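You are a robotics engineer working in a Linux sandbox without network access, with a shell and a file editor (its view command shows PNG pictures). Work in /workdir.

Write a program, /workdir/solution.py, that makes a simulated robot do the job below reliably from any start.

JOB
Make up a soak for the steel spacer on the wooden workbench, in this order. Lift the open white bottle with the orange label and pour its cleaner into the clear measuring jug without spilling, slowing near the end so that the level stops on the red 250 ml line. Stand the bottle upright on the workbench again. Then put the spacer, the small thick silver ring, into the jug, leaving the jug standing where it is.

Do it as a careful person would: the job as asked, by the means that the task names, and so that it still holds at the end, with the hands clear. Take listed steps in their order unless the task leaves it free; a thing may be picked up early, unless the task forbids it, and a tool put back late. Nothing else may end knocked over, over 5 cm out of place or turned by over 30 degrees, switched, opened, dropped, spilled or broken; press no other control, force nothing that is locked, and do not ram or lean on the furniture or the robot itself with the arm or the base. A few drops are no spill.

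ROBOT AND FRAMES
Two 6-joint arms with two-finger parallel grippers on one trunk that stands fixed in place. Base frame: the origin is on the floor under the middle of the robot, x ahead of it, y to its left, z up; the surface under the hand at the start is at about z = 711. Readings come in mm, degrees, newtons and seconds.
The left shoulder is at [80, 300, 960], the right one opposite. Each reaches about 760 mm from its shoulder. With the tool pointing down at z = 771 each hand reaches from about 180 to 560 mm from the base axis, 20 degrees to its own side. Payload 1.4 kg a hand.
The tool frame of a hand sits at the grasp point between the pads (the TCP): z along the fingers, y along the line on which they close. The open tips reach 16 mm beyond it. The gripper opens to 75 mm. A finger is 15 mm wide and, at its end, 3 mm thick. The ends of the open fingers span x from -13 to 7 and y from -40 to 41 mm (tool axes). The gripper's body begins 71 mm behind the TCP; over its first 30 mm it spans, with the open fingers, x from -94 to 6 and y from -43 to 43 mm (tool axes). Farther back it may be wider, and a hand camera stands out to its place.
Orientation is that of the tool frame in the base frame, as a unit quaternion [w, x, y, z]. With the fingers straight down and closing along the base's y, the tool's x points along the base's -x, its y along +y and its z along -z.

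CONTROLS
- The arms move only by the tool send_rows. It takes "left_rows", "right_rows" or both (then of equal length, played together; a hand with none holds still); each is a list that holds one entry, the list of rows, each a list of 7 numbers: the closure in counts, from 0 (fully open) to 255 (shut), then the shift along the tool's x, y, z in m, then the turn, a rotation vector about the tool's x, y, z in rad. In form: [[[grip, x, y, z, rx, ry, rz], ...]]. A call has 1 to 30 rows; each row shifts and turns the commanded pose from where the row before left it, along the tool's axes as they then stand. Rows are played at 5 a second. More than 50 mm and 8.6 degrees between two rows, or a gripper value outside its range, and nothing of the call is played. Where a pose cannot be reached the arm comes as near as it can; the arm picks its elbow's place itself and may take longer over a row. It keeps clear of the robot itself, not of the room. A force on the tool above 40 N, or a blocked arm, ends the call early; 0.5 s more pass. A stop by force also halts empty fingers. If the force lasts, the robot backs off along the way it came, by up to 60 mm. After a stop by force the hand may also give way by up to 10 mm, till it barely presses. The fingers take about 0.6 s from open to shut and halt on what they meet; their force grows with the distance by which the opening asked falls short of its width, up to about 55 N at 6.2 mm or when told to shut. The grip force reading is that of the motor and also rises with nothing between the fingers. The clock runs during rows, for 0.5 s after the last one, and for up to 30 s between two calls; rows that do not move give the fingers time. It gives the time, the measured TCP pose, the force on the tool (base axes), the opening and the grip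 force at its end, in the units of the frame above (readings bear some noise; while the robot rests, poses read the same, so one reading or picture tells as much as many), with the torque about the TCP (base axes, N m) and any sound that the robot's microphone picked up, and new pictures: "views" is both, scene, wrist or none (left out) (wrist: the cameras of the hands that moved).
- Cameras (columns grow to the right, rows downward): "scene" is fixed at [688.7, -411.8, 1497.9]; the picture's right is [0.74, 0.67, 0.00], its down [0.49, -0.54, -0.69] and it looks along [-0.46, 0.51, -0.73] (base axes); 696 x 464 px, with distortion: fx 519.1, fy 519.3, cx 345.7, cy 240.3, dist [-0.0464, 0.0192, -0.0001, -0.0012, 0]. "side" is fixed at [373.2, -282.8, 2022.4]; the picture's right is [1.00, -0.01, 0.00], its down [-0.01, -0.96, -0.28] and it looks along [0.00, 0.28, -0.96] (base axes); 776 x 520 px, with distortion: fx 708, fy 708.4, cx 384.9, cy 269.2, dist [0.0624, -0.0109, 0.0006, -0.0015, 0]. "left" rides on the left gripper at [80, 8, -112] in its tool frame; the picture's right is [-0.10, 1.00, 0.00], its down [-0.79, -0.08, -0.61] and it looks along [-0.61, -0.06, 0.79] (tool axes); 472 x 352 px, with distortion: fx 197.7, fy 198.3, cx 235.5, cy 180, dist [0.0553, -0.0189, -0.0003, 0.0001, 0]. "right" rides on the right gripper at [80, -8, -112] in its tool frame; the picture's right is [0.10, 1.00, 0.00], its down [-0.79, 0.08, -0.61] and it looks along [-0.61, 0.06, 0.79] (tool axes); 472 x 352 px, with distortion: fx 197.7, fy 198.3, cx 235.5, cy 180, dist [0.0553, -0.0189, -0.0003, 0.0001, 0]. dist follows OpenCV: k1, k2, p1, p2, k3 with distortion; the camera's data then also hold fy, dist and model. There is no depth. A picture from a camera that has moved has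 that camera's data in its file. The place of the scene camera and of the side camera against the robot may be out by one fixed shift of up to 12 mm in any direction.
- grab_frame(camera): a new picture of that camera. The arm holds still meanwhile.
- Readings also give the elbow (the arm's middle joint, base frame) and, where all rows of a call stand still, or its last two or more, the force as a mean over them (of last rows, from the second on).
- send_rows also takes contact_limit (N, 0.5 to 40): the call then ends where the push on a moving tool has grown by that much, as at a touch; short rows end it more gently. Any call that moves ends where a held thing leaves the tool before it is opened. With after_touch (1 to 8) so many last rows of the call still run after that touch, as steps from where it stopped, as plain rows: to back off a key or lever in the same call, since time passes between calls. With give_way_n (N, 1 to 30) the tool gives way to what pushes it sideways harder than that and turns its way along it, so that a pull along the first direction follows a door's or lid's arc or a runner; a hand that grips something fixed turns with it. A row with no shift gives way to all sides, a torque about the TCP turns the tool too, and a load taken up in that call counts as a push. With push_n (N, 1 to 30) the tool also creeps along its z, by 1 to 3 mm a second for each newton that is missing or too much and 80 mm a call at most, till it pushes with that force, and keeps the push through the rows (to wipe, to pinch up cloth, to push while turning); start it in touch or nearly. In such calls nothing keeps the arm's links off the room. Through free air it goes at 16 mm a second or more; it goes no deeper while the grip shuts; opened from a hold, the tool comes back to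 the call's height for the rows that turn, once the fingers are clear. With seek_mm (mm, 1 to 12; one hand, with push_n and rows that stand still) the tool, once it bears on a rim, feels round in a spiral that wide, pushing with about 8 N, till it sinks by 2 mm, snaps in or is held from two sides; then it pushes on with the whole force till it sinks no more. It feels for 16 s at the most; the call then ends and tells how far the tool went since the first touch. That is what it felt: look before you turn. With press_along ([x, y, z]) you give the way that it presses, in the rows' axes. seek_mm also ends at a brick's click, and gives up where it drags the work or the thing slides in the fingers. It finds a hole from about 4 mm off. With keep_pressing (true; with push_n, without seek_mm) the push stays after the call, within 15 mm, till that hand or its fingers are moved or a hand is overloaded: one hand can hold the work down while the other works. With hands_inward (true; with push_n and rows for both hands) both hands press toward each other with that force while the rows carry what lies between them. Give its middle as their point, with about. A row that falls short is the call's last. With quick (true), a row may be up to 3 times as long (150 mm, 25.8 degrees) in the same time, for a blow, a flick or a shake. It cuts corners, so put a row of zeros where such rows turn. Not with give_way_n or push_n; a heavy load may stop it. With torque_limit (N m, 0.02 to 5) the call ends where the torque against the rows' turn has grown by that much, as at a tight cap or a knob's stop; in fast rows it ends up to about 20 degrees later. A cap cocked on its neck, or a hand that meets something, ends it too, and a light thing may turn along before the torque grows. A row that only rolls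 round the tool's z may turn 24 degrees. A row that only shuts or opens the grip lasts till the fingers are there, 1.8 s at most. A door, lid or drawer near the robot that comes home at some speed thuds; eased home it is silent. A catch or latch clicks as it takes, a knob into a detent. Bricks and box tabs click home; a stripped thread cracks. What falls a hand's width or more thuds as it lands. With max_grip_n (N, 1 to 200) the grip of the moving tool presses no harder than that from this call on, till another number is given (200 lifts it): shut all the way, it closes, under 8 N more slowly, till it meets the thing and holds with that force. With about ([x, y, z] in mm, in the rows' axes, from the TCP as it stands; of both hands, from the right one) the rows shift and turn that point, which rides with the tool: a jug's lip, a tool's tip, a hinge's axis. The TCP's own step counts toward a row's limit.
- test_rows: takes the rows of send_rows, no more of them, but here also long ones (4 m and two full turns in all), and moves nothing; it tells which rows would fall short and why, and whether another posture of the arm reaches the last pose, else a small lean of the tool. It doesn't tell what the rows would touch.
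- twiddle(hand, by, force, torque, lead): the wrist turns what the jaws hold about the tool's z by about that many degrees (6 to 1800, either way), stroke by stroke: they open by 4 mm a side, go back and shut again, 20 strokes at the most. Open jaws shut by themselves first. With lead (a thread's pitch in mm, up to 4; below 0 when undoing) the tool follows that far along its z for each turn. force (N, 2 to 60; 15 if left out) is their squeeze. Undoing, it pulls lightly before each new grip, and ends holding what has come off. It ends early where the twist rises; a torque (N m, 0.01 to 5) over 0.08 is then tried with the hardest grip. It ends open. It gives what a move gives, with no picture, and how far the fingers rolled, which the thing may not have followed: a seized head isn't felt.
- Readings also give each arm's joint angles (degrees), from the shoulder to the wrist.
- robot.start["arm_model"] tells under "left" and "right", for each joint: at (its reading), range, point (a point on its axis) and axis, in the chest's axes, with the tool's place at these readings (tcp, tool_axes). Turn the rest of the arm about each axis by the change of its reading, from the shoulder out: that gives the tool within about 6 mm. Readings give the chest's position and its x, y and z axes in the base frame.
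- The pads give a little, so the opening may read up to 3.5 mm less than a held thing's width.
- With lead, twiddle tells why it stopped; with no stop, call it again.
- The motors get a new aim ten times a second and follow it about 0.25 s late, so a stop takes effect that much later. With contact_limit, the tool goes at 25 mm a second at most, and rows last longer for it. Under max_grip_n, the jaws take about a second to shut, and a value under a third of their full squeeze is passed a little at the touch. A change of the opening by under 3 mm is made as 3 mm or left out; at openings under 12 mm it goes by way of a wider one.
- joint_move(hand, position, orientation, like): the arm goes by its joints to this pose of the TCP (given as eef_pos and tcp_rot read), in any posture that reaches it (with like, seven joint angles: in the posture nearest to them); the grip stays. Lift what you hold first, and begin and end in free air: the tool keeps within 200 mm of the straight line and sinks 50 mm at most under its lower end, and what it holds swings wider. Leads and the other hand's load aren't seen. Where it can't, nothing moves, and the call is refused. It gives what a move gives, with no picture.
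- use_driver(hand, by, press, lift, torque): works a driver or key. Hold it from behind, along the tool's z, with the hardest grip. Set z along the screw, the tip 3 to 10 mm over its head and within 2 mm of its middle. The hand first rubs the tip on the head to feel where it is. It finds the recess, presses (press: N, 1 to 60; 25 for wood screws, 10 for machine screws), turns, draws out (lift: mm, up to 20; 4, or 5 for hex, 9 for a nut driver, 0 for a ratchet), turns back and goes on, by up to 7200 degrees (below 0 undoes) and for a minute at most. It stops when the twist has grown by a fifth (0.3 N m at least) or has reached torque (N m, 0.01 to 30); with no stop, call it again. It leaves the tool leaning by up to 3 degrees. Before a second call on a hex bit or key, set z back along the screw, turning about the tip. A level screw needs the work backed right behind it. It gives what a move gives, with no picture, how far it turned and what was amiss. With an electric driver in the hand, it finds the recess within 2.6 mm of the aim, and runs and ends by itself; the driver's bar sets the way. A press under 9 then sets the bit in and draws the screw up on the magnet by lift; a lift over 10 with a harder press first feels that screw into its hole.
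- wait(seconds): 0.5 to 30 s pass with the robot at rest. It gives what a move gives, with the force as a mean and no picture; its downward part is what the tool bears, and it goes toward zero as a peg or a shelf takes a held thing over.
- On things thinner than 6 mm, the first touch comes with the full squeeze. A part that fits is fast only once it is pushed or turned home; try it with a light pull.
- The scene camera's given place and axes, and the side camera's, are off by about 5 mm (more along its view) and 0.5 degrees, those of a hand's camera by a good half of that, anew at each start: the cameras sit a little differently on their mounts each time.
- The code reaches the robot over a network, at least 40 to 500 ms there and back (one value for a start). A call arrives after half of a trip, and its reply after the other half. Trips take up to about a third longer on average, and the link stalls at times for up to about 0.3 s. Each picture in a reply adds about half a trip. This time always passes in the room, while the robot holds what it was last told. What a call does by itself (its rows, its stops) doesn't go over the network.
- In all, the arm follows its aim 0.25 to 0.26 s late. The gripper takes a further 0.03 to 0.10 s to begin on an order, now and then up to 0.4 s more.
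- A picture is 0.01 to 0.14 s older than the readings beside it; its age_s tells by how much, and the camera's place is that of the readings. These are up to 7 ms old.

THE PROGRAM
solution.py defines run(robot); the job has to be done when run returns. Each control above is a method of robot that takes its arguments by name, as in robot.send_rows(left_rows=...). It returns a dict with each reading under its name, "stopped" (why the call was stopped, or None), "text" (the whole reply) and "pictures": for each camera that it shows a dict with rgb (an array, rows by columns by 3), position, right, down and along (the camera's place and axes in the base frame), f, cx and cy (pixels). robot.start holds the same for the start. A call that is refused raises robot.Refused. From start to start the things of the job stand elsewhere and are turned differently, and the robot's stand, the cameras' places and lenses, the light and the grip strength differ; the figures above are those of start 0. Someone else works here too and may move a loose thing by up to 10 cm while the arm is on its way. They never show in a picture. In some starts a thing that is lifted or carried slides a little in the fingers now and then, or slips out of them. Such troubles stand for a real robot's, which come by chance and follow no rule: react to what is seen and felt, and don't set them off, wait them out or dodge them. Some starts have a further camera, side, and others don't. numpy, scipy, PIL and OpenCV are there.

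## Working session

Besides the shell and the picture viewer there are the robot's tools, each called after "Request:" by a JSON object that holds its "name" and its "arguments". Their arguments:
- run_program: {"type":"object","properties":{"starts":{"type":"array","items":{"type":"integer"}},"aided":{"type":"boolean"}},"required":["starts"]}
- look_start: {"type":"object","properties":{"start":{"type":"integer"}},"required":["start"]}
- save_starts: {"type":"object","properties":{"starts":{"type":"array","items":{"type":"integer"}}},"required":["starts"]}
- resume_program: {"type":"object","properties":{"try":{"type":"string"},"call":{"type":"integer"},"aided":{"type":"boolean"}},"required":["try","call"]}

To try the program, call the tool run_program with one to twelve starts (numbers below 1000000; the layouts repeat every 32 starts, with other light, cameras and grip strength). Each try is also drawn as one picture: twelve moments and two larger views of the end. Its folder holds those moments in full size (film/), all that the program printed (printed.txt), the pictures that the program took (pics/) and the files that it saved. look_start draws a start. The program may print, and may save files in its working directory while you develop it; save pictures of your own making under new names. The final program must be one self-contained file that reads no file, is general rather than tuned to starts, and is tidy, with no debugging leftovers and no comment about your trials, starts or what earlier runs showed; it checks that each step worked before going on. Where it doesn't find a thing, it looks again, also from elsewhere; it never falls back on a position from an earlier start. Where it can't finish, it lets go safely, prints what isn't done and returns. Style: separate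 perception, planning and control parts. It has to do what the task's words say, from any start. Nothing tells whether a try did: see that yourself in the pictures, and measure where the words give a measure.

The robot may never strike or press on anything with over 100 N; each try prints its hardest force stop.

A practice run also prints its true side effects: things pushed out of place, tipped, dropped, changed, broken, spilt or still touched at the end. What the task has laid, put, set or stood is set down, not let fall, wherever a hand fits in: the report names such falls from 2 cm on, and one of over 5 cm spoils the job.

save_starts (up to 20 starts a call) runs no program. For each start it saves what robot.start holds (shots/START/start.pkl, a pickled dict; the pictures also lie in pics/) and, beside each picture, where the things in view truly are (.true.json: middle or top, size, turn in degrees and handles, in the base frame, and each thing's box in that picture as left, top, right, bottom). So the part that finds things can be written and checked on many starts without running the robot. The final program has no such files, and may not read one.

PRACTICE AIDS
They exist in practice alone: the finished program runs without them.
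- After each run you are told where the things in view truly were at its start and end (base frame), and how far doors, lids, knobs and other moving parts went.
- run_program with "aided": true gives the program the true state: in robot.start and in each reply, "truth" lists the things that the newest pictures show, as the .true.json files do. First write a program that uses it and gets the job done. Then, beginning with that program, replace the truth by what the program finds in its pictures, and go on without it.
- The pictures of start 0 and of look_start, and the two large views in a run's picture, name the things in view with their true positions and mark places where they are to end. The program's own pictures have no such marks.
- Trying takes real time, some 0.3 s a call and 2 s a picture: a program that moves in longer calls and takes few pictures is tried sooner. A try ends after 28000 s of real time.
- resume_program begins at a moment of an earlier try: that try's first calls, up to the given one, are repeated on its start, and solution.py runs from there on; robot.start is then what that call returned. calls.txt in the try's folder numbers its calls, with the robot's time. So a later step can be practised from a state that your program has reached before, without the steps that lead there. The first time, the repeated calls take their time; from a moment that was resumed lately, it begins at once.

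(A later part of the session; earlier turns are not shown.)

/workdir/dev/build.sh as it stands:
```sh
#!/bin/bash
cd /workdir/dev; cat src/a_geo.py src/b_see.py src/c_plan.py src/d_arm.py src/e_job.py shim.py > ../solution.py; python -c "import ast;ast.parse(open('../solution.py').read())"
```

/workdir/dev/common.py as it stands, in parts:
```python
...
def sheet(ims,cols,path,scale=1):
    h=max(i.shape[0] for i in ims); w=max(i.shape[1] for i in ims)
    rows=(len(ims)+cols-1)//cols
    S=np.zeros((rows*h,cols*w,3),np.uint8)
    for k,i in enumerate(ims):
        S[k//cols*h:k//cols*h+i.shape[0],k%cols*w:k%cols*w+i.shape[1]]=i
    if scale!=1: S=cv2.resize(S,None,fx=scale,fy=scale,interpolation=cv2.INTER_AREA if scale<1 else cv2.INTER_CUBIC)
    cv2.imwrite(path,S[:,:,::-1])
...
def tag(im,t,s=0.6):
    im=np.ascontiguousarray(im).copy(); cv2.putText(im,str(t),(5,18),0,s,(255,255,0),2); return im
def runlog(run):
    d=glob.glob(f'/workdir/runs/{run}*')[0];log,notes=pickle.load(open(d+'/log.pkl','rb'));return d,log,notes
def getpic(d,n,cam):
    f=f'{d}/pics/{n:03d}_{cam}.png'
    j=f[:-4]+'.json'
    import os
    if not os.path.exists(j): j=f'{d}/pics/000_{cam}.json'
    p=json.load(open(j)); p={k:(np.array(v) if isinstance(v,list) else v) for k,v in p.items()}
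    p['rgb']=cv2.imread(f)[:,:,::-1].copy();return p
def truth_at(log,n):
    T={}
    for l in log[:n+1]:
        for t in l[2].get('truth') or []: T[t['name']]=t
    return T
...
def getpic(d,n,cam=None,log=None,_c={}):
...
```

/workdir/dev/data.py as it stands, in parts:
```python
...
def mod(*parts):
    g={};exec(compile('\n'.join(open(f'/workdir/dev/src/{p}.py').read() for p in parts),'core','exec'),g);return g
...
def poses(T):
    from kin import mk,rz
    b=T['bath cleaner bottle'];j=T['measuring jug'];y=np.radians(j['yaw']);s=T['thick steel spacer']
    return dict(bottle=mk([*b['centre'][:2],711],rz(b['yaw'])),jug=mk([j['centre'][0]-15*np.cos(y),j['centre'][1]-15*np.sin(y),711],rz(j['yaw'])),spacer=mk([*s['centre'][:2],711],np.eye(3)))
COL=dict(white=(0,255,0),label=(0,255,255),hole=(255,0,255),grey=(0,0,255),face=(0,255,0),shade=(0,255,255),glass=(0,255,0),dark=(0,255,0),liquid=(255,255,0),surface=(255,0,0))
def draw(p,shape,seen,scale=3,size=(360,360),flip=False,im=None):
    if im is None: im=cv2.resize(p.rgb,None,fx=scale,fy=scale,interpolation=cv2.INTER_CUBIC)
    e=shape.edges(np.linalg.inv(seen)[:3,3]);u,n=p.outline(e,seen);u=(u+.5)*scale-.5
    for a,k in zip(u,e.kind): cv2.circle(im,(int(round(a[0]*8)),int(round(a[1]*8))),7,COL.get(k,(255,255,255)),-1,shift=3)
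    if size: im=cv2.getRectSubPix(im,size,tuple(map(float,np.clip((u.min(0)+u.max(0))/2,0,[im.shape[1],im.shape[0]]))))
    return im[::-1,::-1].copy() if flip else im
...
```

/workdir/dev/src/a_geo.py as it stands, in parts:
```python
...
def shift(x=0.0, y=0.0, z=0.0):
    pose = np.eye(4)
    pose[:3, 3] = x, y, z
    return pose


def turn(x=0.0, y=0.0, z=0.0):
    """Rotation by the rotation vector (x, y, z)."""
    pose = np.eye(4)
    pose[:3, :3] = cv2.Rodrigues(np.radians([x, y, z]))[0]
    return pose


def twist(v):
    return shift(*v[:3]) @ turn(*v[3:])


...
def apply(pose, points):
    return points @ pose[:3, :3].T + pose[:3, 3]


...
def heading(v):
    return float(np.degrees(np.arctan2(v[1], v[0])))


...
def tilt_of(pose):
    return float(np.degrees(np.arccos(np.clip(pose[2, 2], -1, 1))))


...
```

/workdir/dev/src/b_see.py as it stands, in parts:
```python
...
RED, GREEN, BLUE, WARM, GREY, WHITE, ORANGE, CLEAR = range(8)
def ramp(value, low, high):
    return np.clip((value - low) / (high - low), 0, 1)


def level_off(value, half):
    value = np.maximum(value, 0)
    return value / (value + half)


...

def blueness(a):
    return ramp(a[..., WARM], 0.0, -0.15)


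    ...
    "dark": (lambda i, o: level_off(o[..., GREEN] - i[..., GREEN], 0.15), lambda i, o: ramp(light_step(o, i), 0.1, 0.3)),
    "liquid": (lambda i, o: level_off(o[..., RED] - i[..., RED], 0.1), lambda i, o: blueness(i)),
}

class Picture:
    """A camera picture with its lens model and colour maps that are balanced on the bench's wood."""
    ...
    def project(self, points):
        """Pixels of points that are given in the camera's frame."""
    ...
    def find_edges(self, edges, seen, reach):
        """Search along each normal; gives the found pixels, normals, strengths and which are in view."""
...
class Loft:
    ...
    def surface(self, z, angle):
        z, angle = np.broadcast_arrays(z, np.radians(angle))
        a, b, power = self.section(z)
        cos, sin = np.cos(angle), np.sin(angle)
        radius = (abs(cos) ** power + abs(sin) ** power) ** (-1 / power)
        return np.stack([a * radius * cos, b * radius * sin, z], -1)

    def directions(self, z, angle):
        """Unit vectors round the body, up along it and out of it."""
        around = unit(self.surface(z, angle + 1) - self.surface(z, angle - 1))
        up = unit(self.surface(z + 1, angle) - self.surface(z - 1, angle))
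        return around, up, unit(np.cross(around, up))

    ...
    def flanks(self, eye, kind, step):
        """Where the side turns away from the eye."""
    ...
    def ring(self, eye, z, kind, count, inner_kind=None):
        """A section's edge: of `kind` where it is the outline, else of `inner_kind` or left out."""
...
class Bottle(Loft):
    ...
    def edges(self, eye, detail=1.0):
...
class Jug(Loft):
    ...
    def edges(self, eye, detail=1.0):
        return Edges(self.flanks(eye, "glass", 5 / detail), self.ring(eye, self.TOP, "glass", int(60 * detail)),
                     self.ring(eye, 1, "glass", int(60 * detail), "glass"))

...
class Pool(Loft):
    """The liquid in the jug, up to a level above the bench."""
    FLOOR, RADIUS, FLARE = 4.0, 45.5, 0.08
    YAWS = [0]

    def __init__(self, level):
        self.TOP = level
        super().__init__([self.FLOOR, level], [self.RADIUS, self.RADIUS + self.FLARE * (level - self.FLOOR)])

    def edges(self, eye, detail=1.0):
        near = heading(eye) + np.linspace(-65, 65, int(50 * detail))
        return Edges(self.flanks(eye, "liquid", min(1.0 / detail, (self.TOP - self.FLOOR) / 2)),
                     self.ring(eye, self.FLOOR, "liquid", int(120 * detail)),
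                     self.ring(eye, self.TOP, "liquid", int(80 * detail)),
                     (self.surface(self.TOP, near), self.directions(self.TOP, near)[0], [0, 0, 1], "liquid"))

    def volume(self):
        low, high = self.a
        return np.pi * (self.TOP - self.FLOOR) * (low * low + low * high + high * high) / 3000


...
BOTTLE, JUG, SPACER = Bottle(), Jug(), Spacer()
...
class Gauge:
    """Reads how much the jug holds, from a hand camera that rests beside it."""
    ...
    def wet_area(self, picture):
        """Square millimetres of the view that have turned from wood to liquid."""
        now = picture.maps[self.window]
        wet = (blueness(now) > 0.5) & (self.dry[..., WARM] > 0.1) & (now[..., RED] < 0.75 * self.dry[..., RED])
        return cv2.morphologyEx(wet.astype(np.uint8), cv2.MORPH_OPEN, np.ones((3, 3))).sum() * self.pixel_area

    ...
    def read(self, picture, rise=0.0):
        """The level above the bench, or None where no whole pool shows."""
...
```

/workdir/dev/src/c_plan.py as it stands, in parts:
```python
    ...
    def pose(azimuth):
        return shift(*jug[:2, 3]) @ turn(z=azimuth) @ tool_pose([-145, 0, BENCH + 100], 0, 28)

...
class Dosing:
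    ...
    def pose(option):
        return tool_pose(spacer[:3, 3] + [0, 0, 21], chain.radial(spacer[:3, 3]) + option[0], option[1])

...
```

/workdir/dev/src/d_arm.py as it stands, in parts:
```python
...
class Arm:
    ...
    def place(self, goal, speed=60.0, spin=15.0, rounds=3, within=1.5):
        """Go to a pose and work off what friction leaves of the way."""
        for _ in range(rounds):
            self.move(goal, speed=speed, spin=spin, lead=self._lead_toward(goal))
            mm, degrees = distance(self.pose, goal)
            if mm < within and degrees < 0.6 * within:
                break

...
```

View /workdir/v/a.png

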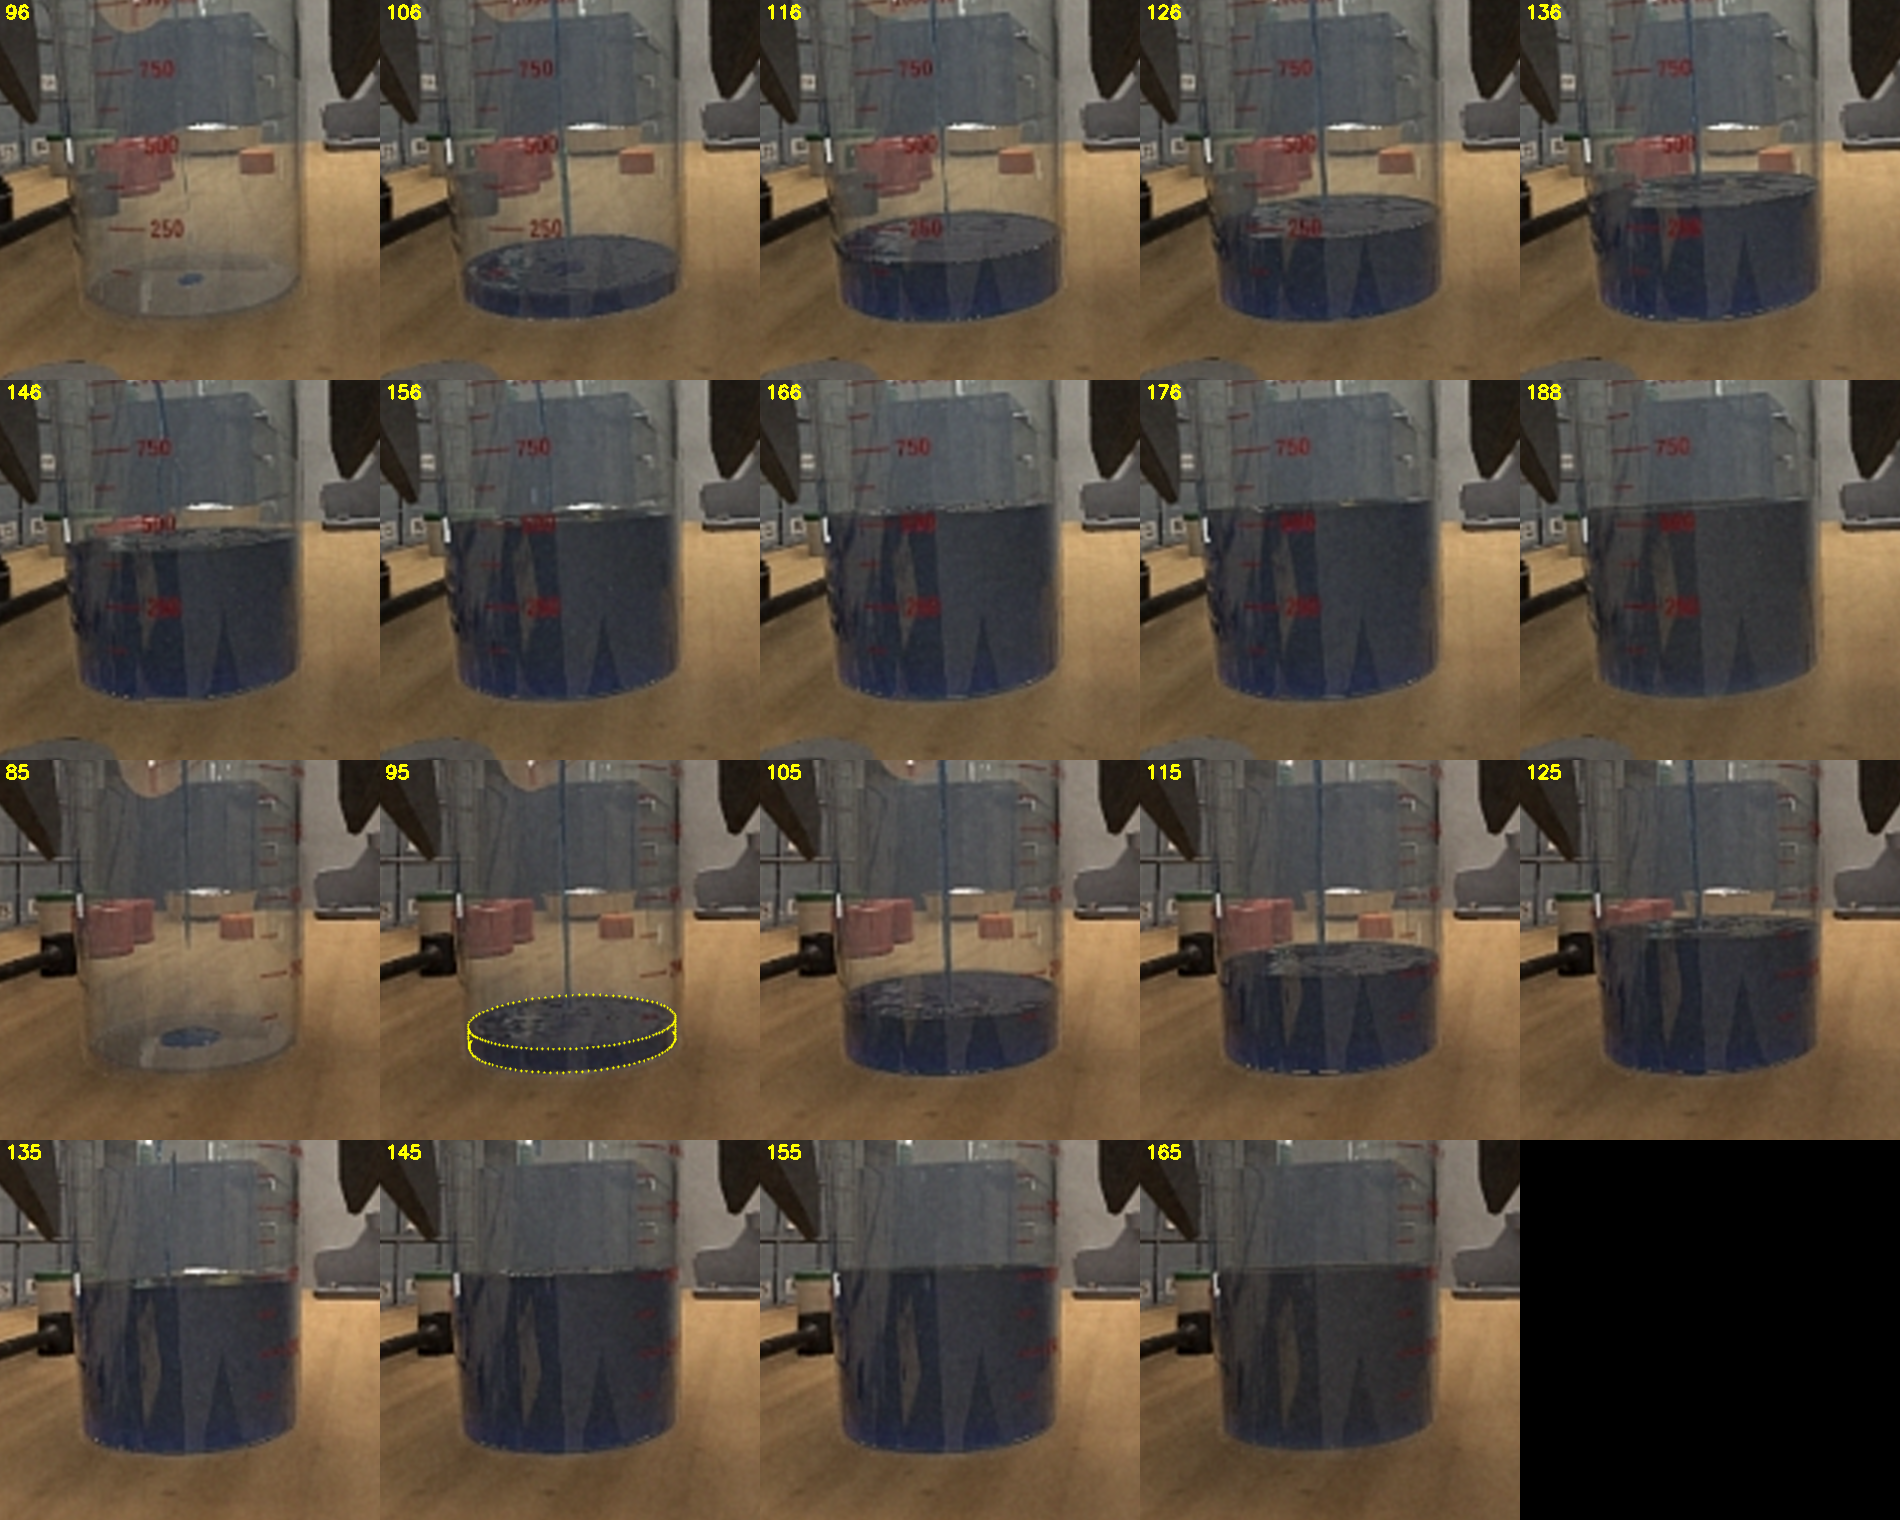

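```bash
cd /workdir/dev; cat > t12.py <<'E'
from data import *;G=mod('a_geo','b_see','c_plan');globals().update(G)
ims=[]
for run,ks in(('010_start0',(104,118,126)),('010_start26',(95,105,111))):
    d,log,notes=runlog(run);seen=[n for n in notes if n[1]=='gauge'][0][2]
    for k in ks:
        p=Picture(getpic(d,k),False);c=p.project(apply(seen,np.array([0,0,20.])))
        im=cv2.getRectSubPix(p.rgb,(90,64),tuple(map(float,c.round())))[::-1,::-1]
        im=np.clip(im*1.6,0,255).astype(np.uint8)
        ims.append(tag(cv2.resize(im,None,fx=6,fy=6,interpolation=cv2.INTER_NEAREST),k))
        if k in(126,111):
            col=p.maps[int(c[1])-22:int(c[1])+24,int(c[0])-12:int(c[0])-8].mean(1)[::-1]
            for ch in(0,2,3): print((col[:,ch]*100).round().astype(int).tolist())
sheet(ims,3,'/workdir/v/a.png')
E
python t12.py
```

```text
[111, 115, 115, 115, 115, 115, 116, 114, 106, 82, 61, 59, 53, 55, 56, 58, 58, 57, 57, 56, 52, 53, 53, 40, 33, 32, 32, 30, 29, 29, 30, 29, 27, 26, 26, 25, 25, 25, 27, 27, 26, 26, 26, 26, 27, 26]
[81, 84, 83, 83, 81, 82, 84, 85, 83, 69, 58, 62, 56, 58, 59, 61, 60, 60, 60, 59, 55, 57, 57, 45, 40, 40, 41, 41, 40, 39, 40, 40, 39, 37, 37, 37, 38, 40, 42, 43, 43, 45, 45, 46, 48, 48]
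[30, 30, 31, 31, 32, 32, 30, 28, 23, 16, 5, -4, -6, -5, -5, -4, -4, -4, -4, -5, -5, -6, -8, -11, -16, -19, -21, -25, -27, -25, -23, -25, -29, -30, -29, -31, -35, -37, -38, -40, -43, -45, -47, -48, -50, -52]
[83, 83, 82, 85, 100, 109, 107, 104, 89, 61, 59, 58, 50, 50, 55, 56, 54, 52, 48, 50, 45, 33, 28, 27, 26, 25, 24, 25, 26, 26, 25, 25, 26, 26, 26, 26, 27, 27, 25, 26, 26, 25, 24, 24, 25, 26]
[55, 55, 54, 56, 72, 81, 80, 81, 75, 55, 61, 63, 55, 55, 59, 59, 57, 55, 52, 55, 51, 39, 37, 38, 39, 38, 37, 38, 39, 38, 38, 38, 39, 38, 38, 39, 41, 42, 42, 43, 45, 45, 46, 46, 48, 49]
[38, 38, 39, 38, 31, 28, 27, 23, 16, 8, -4, -8, -8, -8, -7, -5, -5, -6, -7, -9, -11, -15, -24, -30, -34, -35, -37, -35, -33, -32, -34, -35, -33, -34, -33, -33, -35, -39, -42, -44, -46, -49, -53, -54, -57, -56]
```

View /workdir/v/a.png

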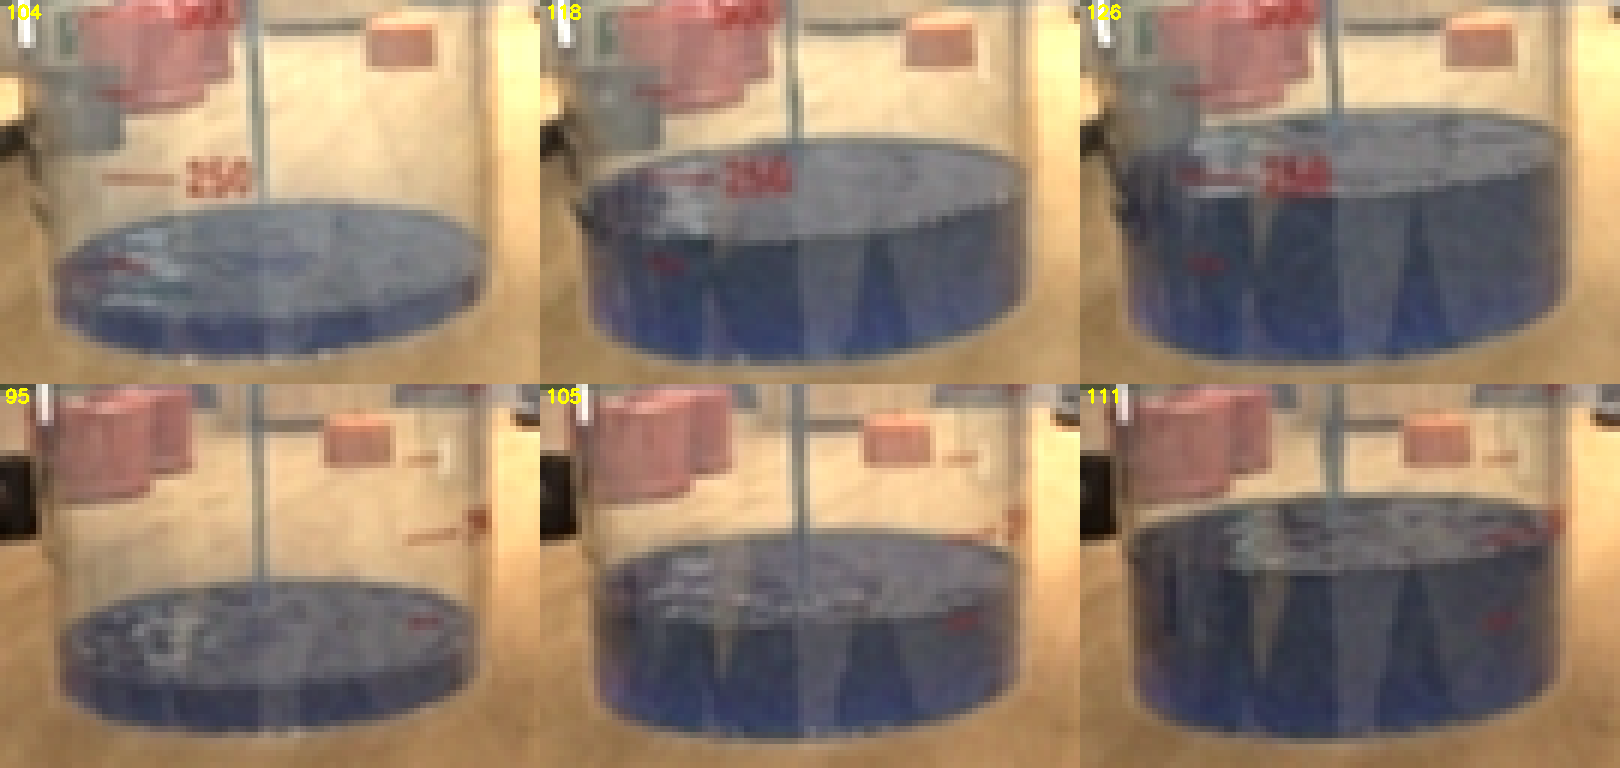

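```bash
cd /workdir/dev; python - <<'E'
p='src/b_see.py';s=open(p).read()
s=s.replace('''    "liquid": (lambda i, o: level_off(o[..., RED] - i[..., RED], 0.1), lambda i, o: blueness(i)),
''','''    "pool": (lambda i, o: level_off(o[..., RED] - i[..., RED], 0.1), lambda i, o: coolness(i) * (1 - coolness(o))),
    "waterline": (lambda i, o: level_off(o[..., RED] - i[..., RED], 0.06),
                  lambda i, o: ramp(i[..., WARM], 0.0, -0.15) * coolness(o)),
''')
s=s.replace('''def blueness(a):
    return ramp(a[..., WARM], 0.0, -0.15)''','''def coolness(a):
    return ramp(a[..., WARM], 0.22, 0.08)''')
s=s.replace('''self.flanks(eye, "liquid", min(1.0 / detail, (self.TOP - self.FLOOR) / 2)),
                     self.ring(eye, self.FLOOR, "liquid", int(120 * detail)),
                     self.ring(eye, self.TOP, "liquid", int(80 * detail)),
                     (self.surface(self.TOP, near), self.directions(self.TOP, near)[0], [0, 0, 1], "liquid"))''','''self.flanks(eye, "pool", min(2.0 / detail, (self.TOP - self.FLOOR) / 2)),
                     self.ring(eye, self.FLOOR, "pool", int(120 * detail)),
                     self.ring(eye, self.TOP, "pool", int(80 * detail)),
                     (self.surface(self.TOP, near), self.directions(self.TOP, near)[0], [0, 0, 1], "waterline"))''')
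s=s.replace("(blueness(now) > 0.5) & (self.dry[..., WARM] > 0.1)","(now[..., WARM] < 0.03) & (self.dry[..., WARM] > 0.13)")
open(p,'w').write(s)
E
sed -i "s/liquid=(255,255,0)/pool=(255,255,0),waterline=(0,255,0)/" data.py
cat > t13.py <<'E'
from data import *;G=mod('a_geo','b_see','c_plan');globals().update(G);import time
ims=[]
for run in sys.argv[1].split(','):
    d,log,notes=runlog(run);seen=[n for n in notes if n[1]=='gauge'][0][2]
    P=[n for n in notes if n[1]=='pour'];p0=Picture(getpic(d,P[0][0]),False);g=Gauge(p0,p0.pose@seen);last=0;rise=0
    print(run,'eye',inv(seen)[:3,3])
    for n in P:
        if n[5]==0: continue
        p=Picture(getpic(d,n[0]),False);a=g.wet_area(p);t=time.time()
        l=g.read(p,rise) if a>1300 else None
        if l:
            S=turn(*g.place[:3])@g.seen@shift(*g.place[3:6]);e=inv(S)[:3,3]
            print(n[0],'%.1f %.1f area %.0f lev %.2f q %.2f'%(n[2],n[4],a,l,g.quality),'eye %.1f %.1f'%(norm(e[:2]),e[2]),'%.2fs'%(time.time()-t));rise=l-last if last else 0;last=l
            if len(ims)<20 and n[0]%8<2: ims.append(tag(draw(p,Pool(l),S,4,(380,300),True),n[0]))
            if l>56: break
        else: print(n[0],a,getattr(g,'quality',None))
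sheet(ims,5,'/workdir/v/a.png')
E
python t13.py 010_start0,010_start26
```

```text
010_start0 eye [-62.7 275.5  83.6]
96 0.0 None
98 366.94555131449175 None
100 1205.4066297066724 None
102 104.6 86.6 area 1643 lev 9.26 q 0.48 eye 285.4 69.7 0.25s
104 106.1 86.7 area 2086 lev 10.58 q 0.59 eye 267.2 76.0 0.01s
106 107.5 87.3 area 2255 lev 12.31 q 0.59 eye 266.2 78.0 0.02s
108 108.8 88.3 area 2466 lev 14.39 q 0.56 eye 265.6 78.2 0.02s
110 110.2 88.6 area 2907 lev 18.18 q 0.58 eye 262.7 80.1 0.02s
112 111.6 88.4 area 3107 lev 20.38 q 0.60 eye 262.5 80.5 0.01s
114 113.1 88.5 area 3282 lev 22.45 q 0.58 eye 262.5 79.7 0.01s
116 114.4 88.8 area 3384 lev 23.90 q 0.57 eye 262.7 79.8 0.01s
118 116.0 89.2 area 3508 lev 25.22 q 0.57 eye 262.8 80.5 0.01s
120 117.5 89.9 area 3622 lev 26.81 q 0.55 eye 262.8 79.6 0.01s
122 118.9 90.3 area 3755 lev 28.43 q 0.58 eye 262.2 79.9 0.01s
124 120.2 91.0 area 4010 lev 29.94 q 0.55 eye 261.4 79.7 0.01s
126 121.4 91.5 area 4130 lev 31.81 q 0.52 eye 261.9 79.4 0.01s
128 122.9 92.0 area 4337 lev 34.07 q 0.52 eye 261.6 79.6 0.01s
130 124.4 93.2 area 4472 lev 35.43 q 0.51 eye 261.5 80.4 0.02s
132 125.8 93.6 area 4599 lev 37.99 q 0.47 eye 261.4 79.9 0.01s
134 127.3 94.4 area 4820 lev 40.98 q 0.51 eye 262.6 78.0 0.01s
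136 128.6 94.9 area 4924 lev 42.67 q 0.52 eye 261.5 79.6 0.01s
138 130.1 95.8 area 5170 lev 45.07 q 0.56 eye 261.6 78.2 0.01s
140 131.7 96.5 area 5297 lev 47.64 q 0.51 eye 261.5 79.0 0.01s
142 133.0 97.3 area 5320 lev 50.09 q 0.51 eye 261.3 77.9 0.01s
144 134.5 98.3 area 5375 lev 51.81 q 0.56 eye 261.1 76.9 0.01s
146 136.1 99.3 area 5365 lev 54.47 q 0.53 eye 260.5 77.7 0.02s
148 137.7 100.3 area 5365 lev 56.62 q 0.52 eye 261.2 76.5 0.02s
010_start26 eye [-70.7 282.8  89.2]
85 47.15334410147879 None
87 412.59176088793936 None
89 866.4426978646727 None
91 1113.9977543974364 None
93 82.8 87.3 area 1513 lev 9.85 q 0.61 eye 281.1 76.0 0.27s
95 84.5 87.8 area 1751 lev 11.87 q 0.61 eye 281.3 77.2 0.01s
97 85.4 89.3 area 1796 lev 13.56 q 0.59 eye 282.1 76.3 0.01s
99 86.3 89.6 area 2428 lev 16.89 q 0.60 eye 278.8 78.6 0.01s
101 87.2 89.7 area 2576 lev 18.70 q 0.59 eye 278.2 79.8 0.02s
103 88.1 90.2 area 2686 lev 20.44 q 0.55 eye 278.3 80.0 0.01s
105 89.5 91.2 area 3000 lev 23.61 q 0.53 eye 277.2 80.9 0.01s
107 90.8 92.0 area 3202 lev 26.49 q 0.60 eye 278.4 80.2 0.01s
109 92.4 92.6 area 3529 lev 30.02 q 0.56 eye 277.5 80.6 0.01s
111 93.9 93.1 area 3827 lev 32.97 q 0.58 eye 278.8 78.9 0.02s
113 95.2 93.9 area 4039 lev 35.08 q 0.57 eye 278.0 79.2 0.01s
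115 96.7 94.5 area 4281 lev 38.26 q 0.54 eye 278.7 78.5 0.02s
117 98.0 95.5 area 4503 lev 40.74 q 0.58 eye 279.3 76.7 0.01s
119 99.5 96.3 area 4761 lev 43.81 q 0.57 eye 278.9 77.1 0.01s
121 100.8 96.9 area 4865 lev 46.55 q 0.54 eye 278.6 76.3 0.02s
123 102.1 98.2 area 4992 lev 48.67 q 0.56 eye 278.0 76.2 0.01s
125 103.5 99.0 area 5069 lev 51.01 q 0.53 eye 277.5 77.7 0.01s
127 105.0 99.9 area 5043 lev 54.28 q 0.52 eye 279.1 76.7 0.01s
129 106.4 101.0 area 5020 lev 56.04 q 0.49 eye 277.5 77.5 0.01s
```

View /workdir/v/a.png

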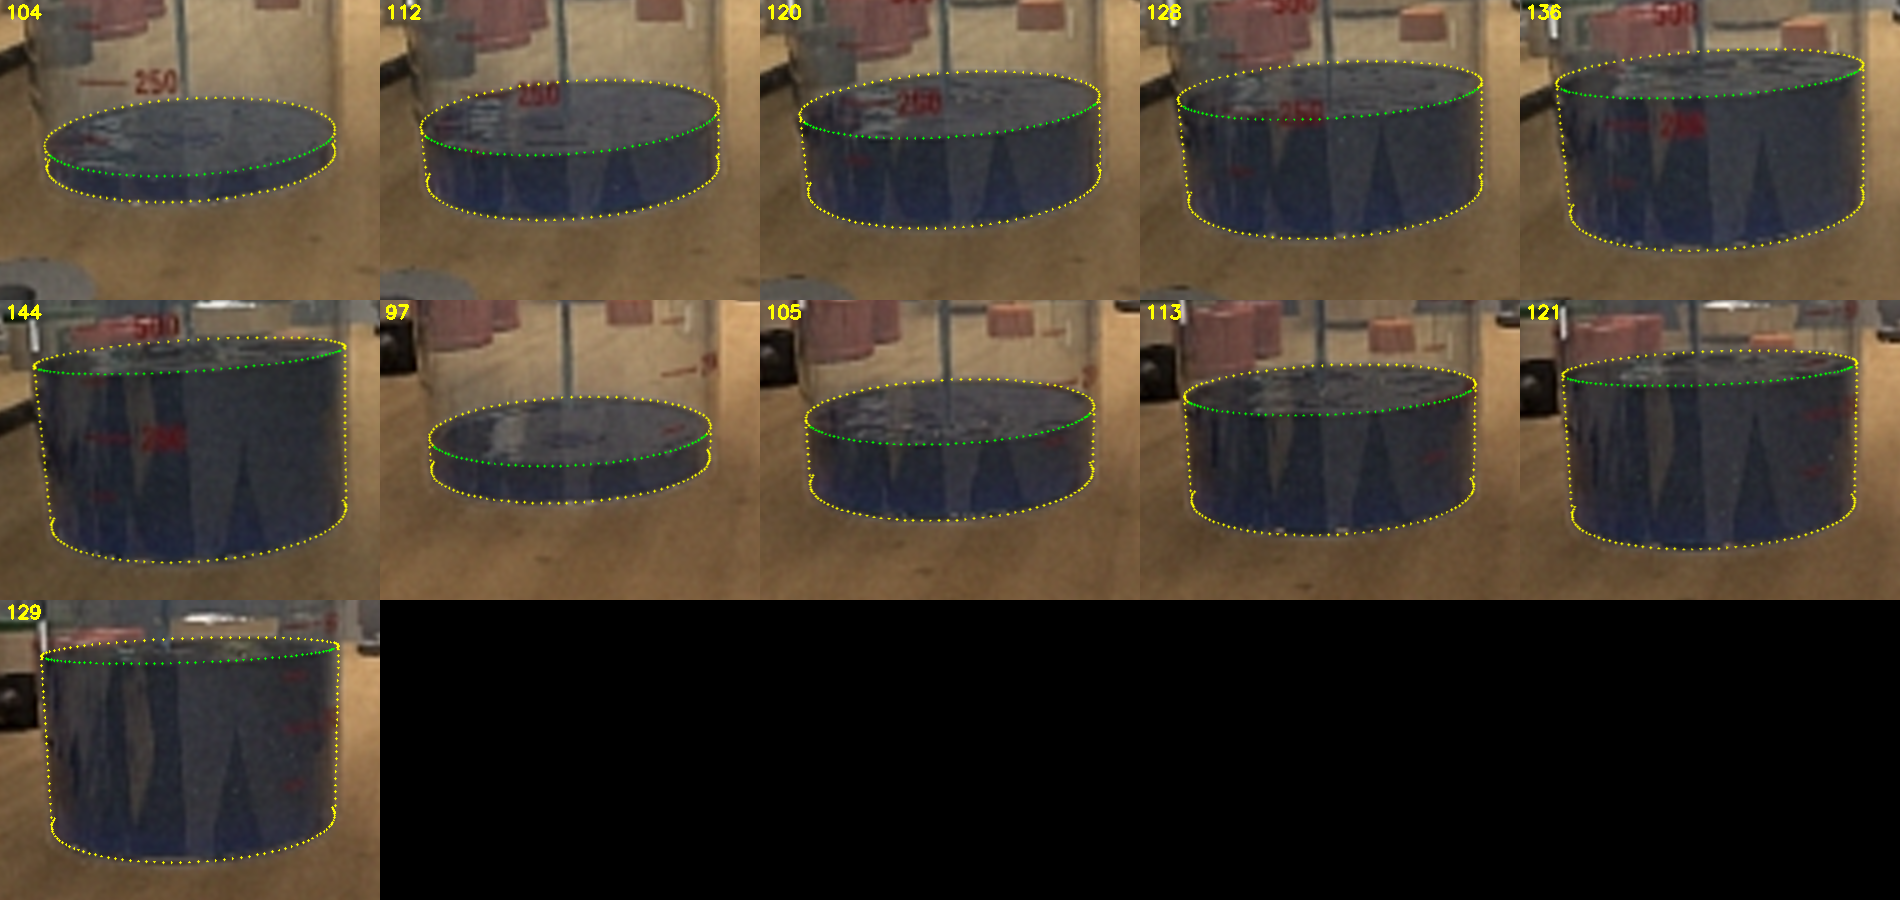

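```bash
cd /workdir/dev; sed -i 's/FLOOR, RADIUS, FLARE = 4.0, 45.5, 0.08/FLOOR, RADIUS, FLARE = 4.0, 48.0, 0.07/' src/b_see.py
cat > t14.py <<'E'
from data import *;G=mod('a_geo','b_see','c_plan');globals().update(G);import time
from scipy.optimize import least_squares
ims=[]
for run in sys.argv[1].split(','):
    d,log,notes=runlog(run);seen=[n for n in notes if n[1]=='gauge'][0][2]
    P=[n for n in notes if n[1]=='pour'];p0=Picture(getpic(d,P[0][0]),False);g=Gauge(p0,p0.pose@seen);last=0;rise=0;F=[]
    for n in P:
        if n[5]==0: continue
        p=Picture(getpic(d,n[0]),False);a=g.wet_area(p)
        l=g.read(p,rise) if a>1300 else None
        if l:
            S=turn(*g.place[:3])@g.seen@shift(*g.place[3:6]);rise=l-last if last else 0;last=l
            if l>64: break
            if l>18:
                e=Pool(l).edges(inv(S)[:3,3]);F.append((n[0],p,l,e,p.find_edges(e,S,2),S))
    S0=F[len(F)//2][5]
    def res(x):
        S=S0@twist(np.r_[x[:5],0]);out=[]
        for (k,p,l,e,(f,nr,st,_),_),dl in zip(F,x[6:]):
            P_=e.points.copy();sh=(P_[:,2]-4)/(l-4);z=P_[:,2]+sh*dl
            P_[:,:2]*=((48+x[5]*(z-4))/norm(P_[:,:2],axis=1))[:,None];P_[:,2]=z
            out.append(((p.project(apply(S,P_))-f)*nr).sum(1)*np.sqrt(st))
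        return np.concatenate(out)
    r=least_squares(res,np.r_[np.zeros(5),0.07,np.zeros(len(F))],loss='cauchy',f_scale=0.4);x=r.x
    S=S0@twist(np.r_[x[:5],0]);e=inv(S)[:3,3];print(run,'flare %.3f'%x[5],'eye %.1f %.1f'%(norm(e[:2]),e[2]),'rms',np.median(abs(r.fun)).round(2))
    print([(f[0],round(f[2],1),round(dl,1)) for f,dl in zip(F,x[6:])])
    dry=np.mean([getpic(d,n[0])['rgb'].astype(np.float32) for n in P[:12]],0)
    for off in(0,2.5):
        z,a=np.meshgrid(np.arange(145,0,-.25),heading(e)+np.arange(-75,75,.3),indexing='ij')
        R=48+off+x[5]*(z-4);uv=p.project(apply(S,np.stack([R*np.cos(np.radians(a)),R*np.sin(np.radians(a)),z],-1))).astype(np.float32)
        U=cv2.remap(dry,uv,None,cv2.INTER_CUBIC);red=(U[...,0]-U[...,1])/(U[...,0]+U[...,1]+10)
        ridge=red-np.maximum(np.roll(red,9,0),np.roll(red,-9,0));col=cv2.blur(np.maximum(ridge,0)[100:].sum(0)[None],(25,1))[0].argmax()
        prof=ridge[:,max(col-12,0):col+12].mean(1);pk=[i for i in range(5,len(prof)-5) if prof[i]==prof[max(i-20,0):i+20].max() and prof[i]>0.015]
        zs=np.array([np.average(z[i-4:i+5,0],weights=np.maximum(prof[i-4:i+5],0)) for i in pk])[::-1]
        rr=48+x[5]*(zs-4);print('off',off,zs,np.pi*(zs-4)*(48*48+48*rr+rr*rr)/3000)
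    U=np.clip(U*1.5,0,255).astype(np.uint8);cv2.line(U,(col,0),(col,20),(0,255,0));ims.append(U)
sheet(ims,4,'/workdir/v/a.png')
E
python t14.py 010_start0,010_start26
```

```text
010_start0 flare 0.095 eye 276.8 82.9 rms 0.15
[(110, np.float64(18.9), np.float64(-0.2)), (112, np.float64(21.2), np.float64(-0.2)), (114, np.float64(23.4), np.float64(-0.2)), (116, np.float64(24.9), np.float64(-0.1)), (118, np.float64(26.3), np.float64(-0.1)), (120, np.float64(28.0), np.float64(-0.1)), (122, np.float64(29.7), np.float64(0.0)), (124, np.float64(31.3), np.float64(0.2)), (126, np.float64(33.2), np.float64(0.1)), (128, np.float64(35.6), np.float64(0.2)), (130, np.float64(37.1), np.float64(0.3)), (132, np.float64(39.7), np.float64(0.4)), (134, np.float64(42.9), np.float64(0.0)), (136, np.float64(44.7), np.float64(0.3)), (138, np.float64(47.2), np.float64(0.5)), (140, np.float64(49.9), np.float64(0.6)), (142, np.float64(52.6), np.float64(0.6)), (144, np.float64(54.4), np.float64(1.0)), (146, np.float64(56.9), np.float64(1.3)), (148, np.float64(59.3), np.float64(1.0)), (150, np.float64(61.1), np.float64(1.0)), (152, np.float64(63.3), np.float64(1.0))]
off 0 [ 20.4  36.5  52.2  66.6  81.1  94.8 107.9 120.8] [ 122.4  251.   382.8  511.6  647.4  782.2  916.8 1055. ]
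off 2.5 [ 21.2  37.2  52.6  66.8  81.1  94.7 107.6 120.3] [ 128.8  256.1  386.3  513.6  647.7  780.7  913.3 1049.5]
010_start26 flare 0.076 eye 293.0 82.1 rms 0.16
[(101, np.float64(19.4), np.float64(-0.2)), (103, np.float64(21.3), np.float64(-0.1)), (105, np.float64(24.6), np.float64(0.2)), (107, np.float64(27.6), np.float64(-0.0)), (109, np.float64(31.3), np.float64(0.1)), (111, np.float64(34.4), np.float64(-0.1)), (113, np.float64(36.6), np.float64(0.1)), (115, np.float64(40.0), np.float64(-0.2)), (117, np.float64(42.6), np.float64(-0.2)), (119, np.float64(45.9), np.float64(-0.2)), (121, np.float64(48.8), np.float64(0.1)), (123, np.float64(51.0), np.float64(0.2)), (125, np.float64(53.3), np.float64(0.6)), (127, np.float64(57.1), np.float64(-0.1)), (129, np.float64(59.0), np.float64(0.3)), (131, np.float64(61.3), np.float64(0.2))]
off 0 [  1.4  19.8  36.2  51.9  66.9  81.2  95.2 109.  121.5] [ -18.6  117.5  244.9  373.4  502.   630.4  761.   894.1 1019.1]
off 2.5 [  1.8  20.7  36.8  52.3  67.1  81.2  95.1 108.6 120.9] [ -15.8  124.3  250.2  376.9  504.   630.5  759.2  890.2 1013.3]
```

View /workdir/v/a.png

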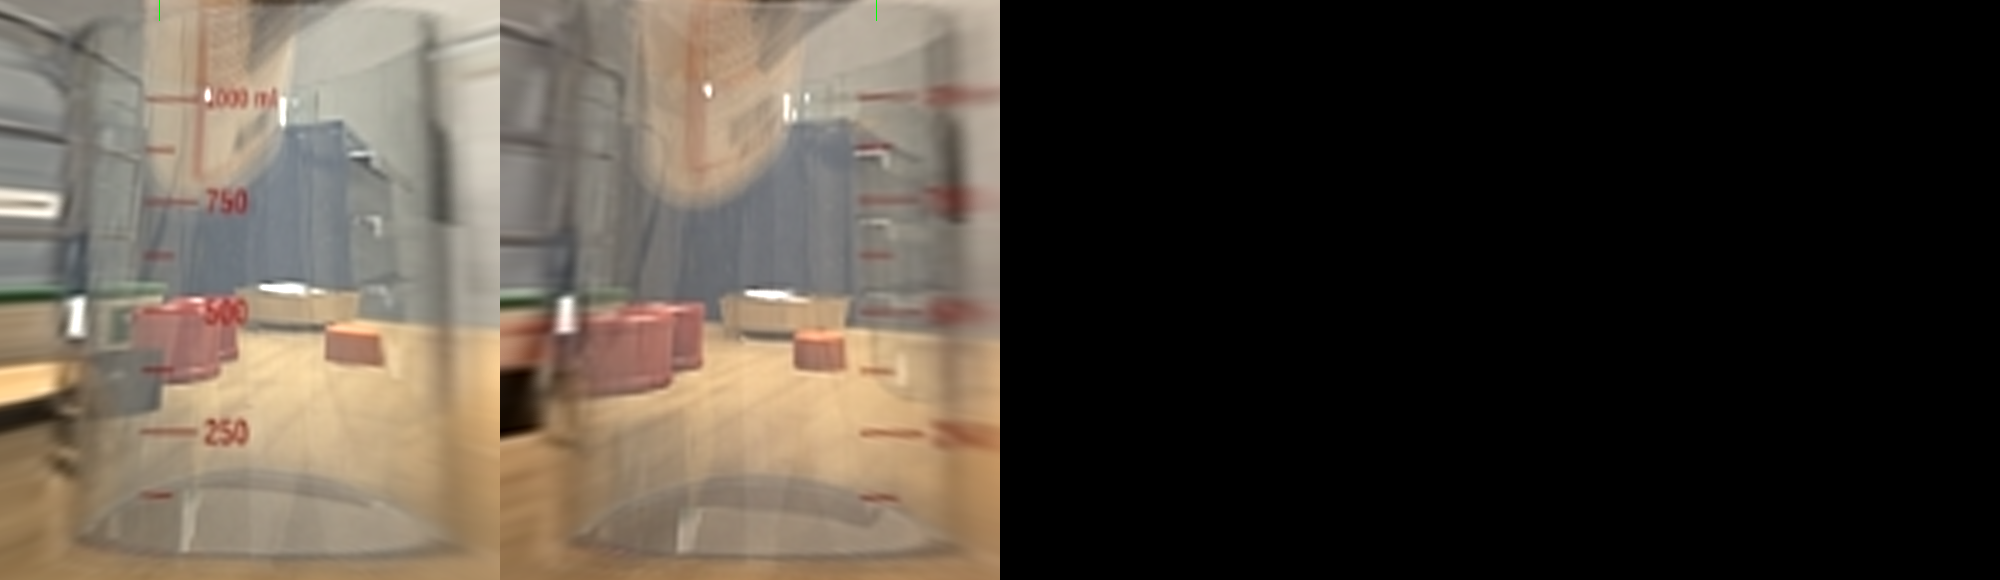

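```bash
cd /workdir/dev; sed -i 's/FLOOR, RADIUS, FLARE = 4.0, 48.0, 0.07/FLOOR, RADIUS, FLARE = 4.0, 48.0, 0.078/' src/b_see.py
cat > vheld.py <<'E'
from data import *;G=mod('a_geo','b_see','c_plan');globals().update(G)
ims=[]
for run in sys.argv[1].split(','):
    d,log,notes=runlog(run)
    J=poses(truth_at(log,0))['jug']
    for n in notes:
        if n[1]=='offset': print('  off',n[2][:2,3],round(n[3],2),end='')
        if n[1]=='held':
            t=truth_at(log,n[0])['bath cleaner bottle']
            print('\n',run,n[0],'q %.2f'%n[3],'mid',apply(n[2],np.array([0,0,124.])),'guess',apply(n[4],np.array([0,0,124.])),'tilt %.1f %.1f'%(tilt_of(n[2]),tilt_of(n[4])),{k:v for k,v in t.items() if k in('centre','tilt','yaw','up','axis')})
            for k,o in zip((n[0]-1,n[0])[-len(n[5]):],n[5]):
                p=Picture(getpic(d,k),True);ims.append(tag(draw(p,BOTTLE,inv(p.pose)@o@n[2],2,(380,380)),k))
print(t)
sheet(ims[:10],5,'/workdir/v/a.png')
E
python vheld.py 010_start0,010_start26
```

```text
  off [-1.5 -0.3] 0.2  off [0. 0.] 0.11
 010_start0 48 q 0.53 mid [473.5 -85.6 939. ] guess [465.8 -84.8 933.1] tilt 41.5 41.3 {'centre': [477.0, -78.0, 934.0], 'yaw': 53.0, 'tilt': 41}
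  off [-1.3 -0.4] 0.18  off [0. 0.] 0.11
 010_start0 51 q 0.58 mid [467.7 -83.9 931.7] guess [468.  -84.2 929.1] tilt 41.1 41.9 {'centre': [471.0, -75.0, 924.0], 'yaw': 53.0, 'tilt': 42}
  off [0. 0.] 0.13  off [0. 0.] 0.12
 010_start0 68 q 0.64 mid [466.3 -92.1 917.3] guess [468.3 -94.3 918.5] tilt 63.9 64.0 {'centre': [470.0, -85.0, 913.0], 'yaw': 39.0, 'tilt': 64}
  off [ 1.3 -3.7] 0.44  off [0. 0.] 0.11
 010_start26 33 q 0.60 mid [ 479.2 -133.9  934.1] guess [ 465.  -129.1  934.3] tilt 38.4 41.2 {'centre': [490.0, -137.0, 931.0], 'yaw': 53.0, 'tilt': 40}
  off [ 1.3 -2.3] 0.45  off [-0.4  4.9] 0.18
 010_start26 37 q 0.56 mid [ 465.1 -132.8  929.1] guess [ 466.5 -129.2  932. ] tilt 42.3 41.8 {'centre': [477.0, -131.0, 929.0], 'yaw': 51.0, 'tilt': 43}
  off [ 2. -0.] 0.38  off [-0.3  3.9] 0.18
 010_start26 54 q 0.61 mid [ 470.9 -134.   919.1] guess [ 470.4 -137.4  914.2] tilt 64.7 64.2 {'centre': [482.0, -134.0, 915.0], 'yaw': 39.0, 'tilt': 65}
{'name': 'bath cleaner bottle', 'centre': [482.0, -134.0, 915.0], 'size': [100.0, 62.0, 248.0], 'yaw': 39.0, 'tilt': 65, 'foot_top_z': [813.0, 1017.0]}
```

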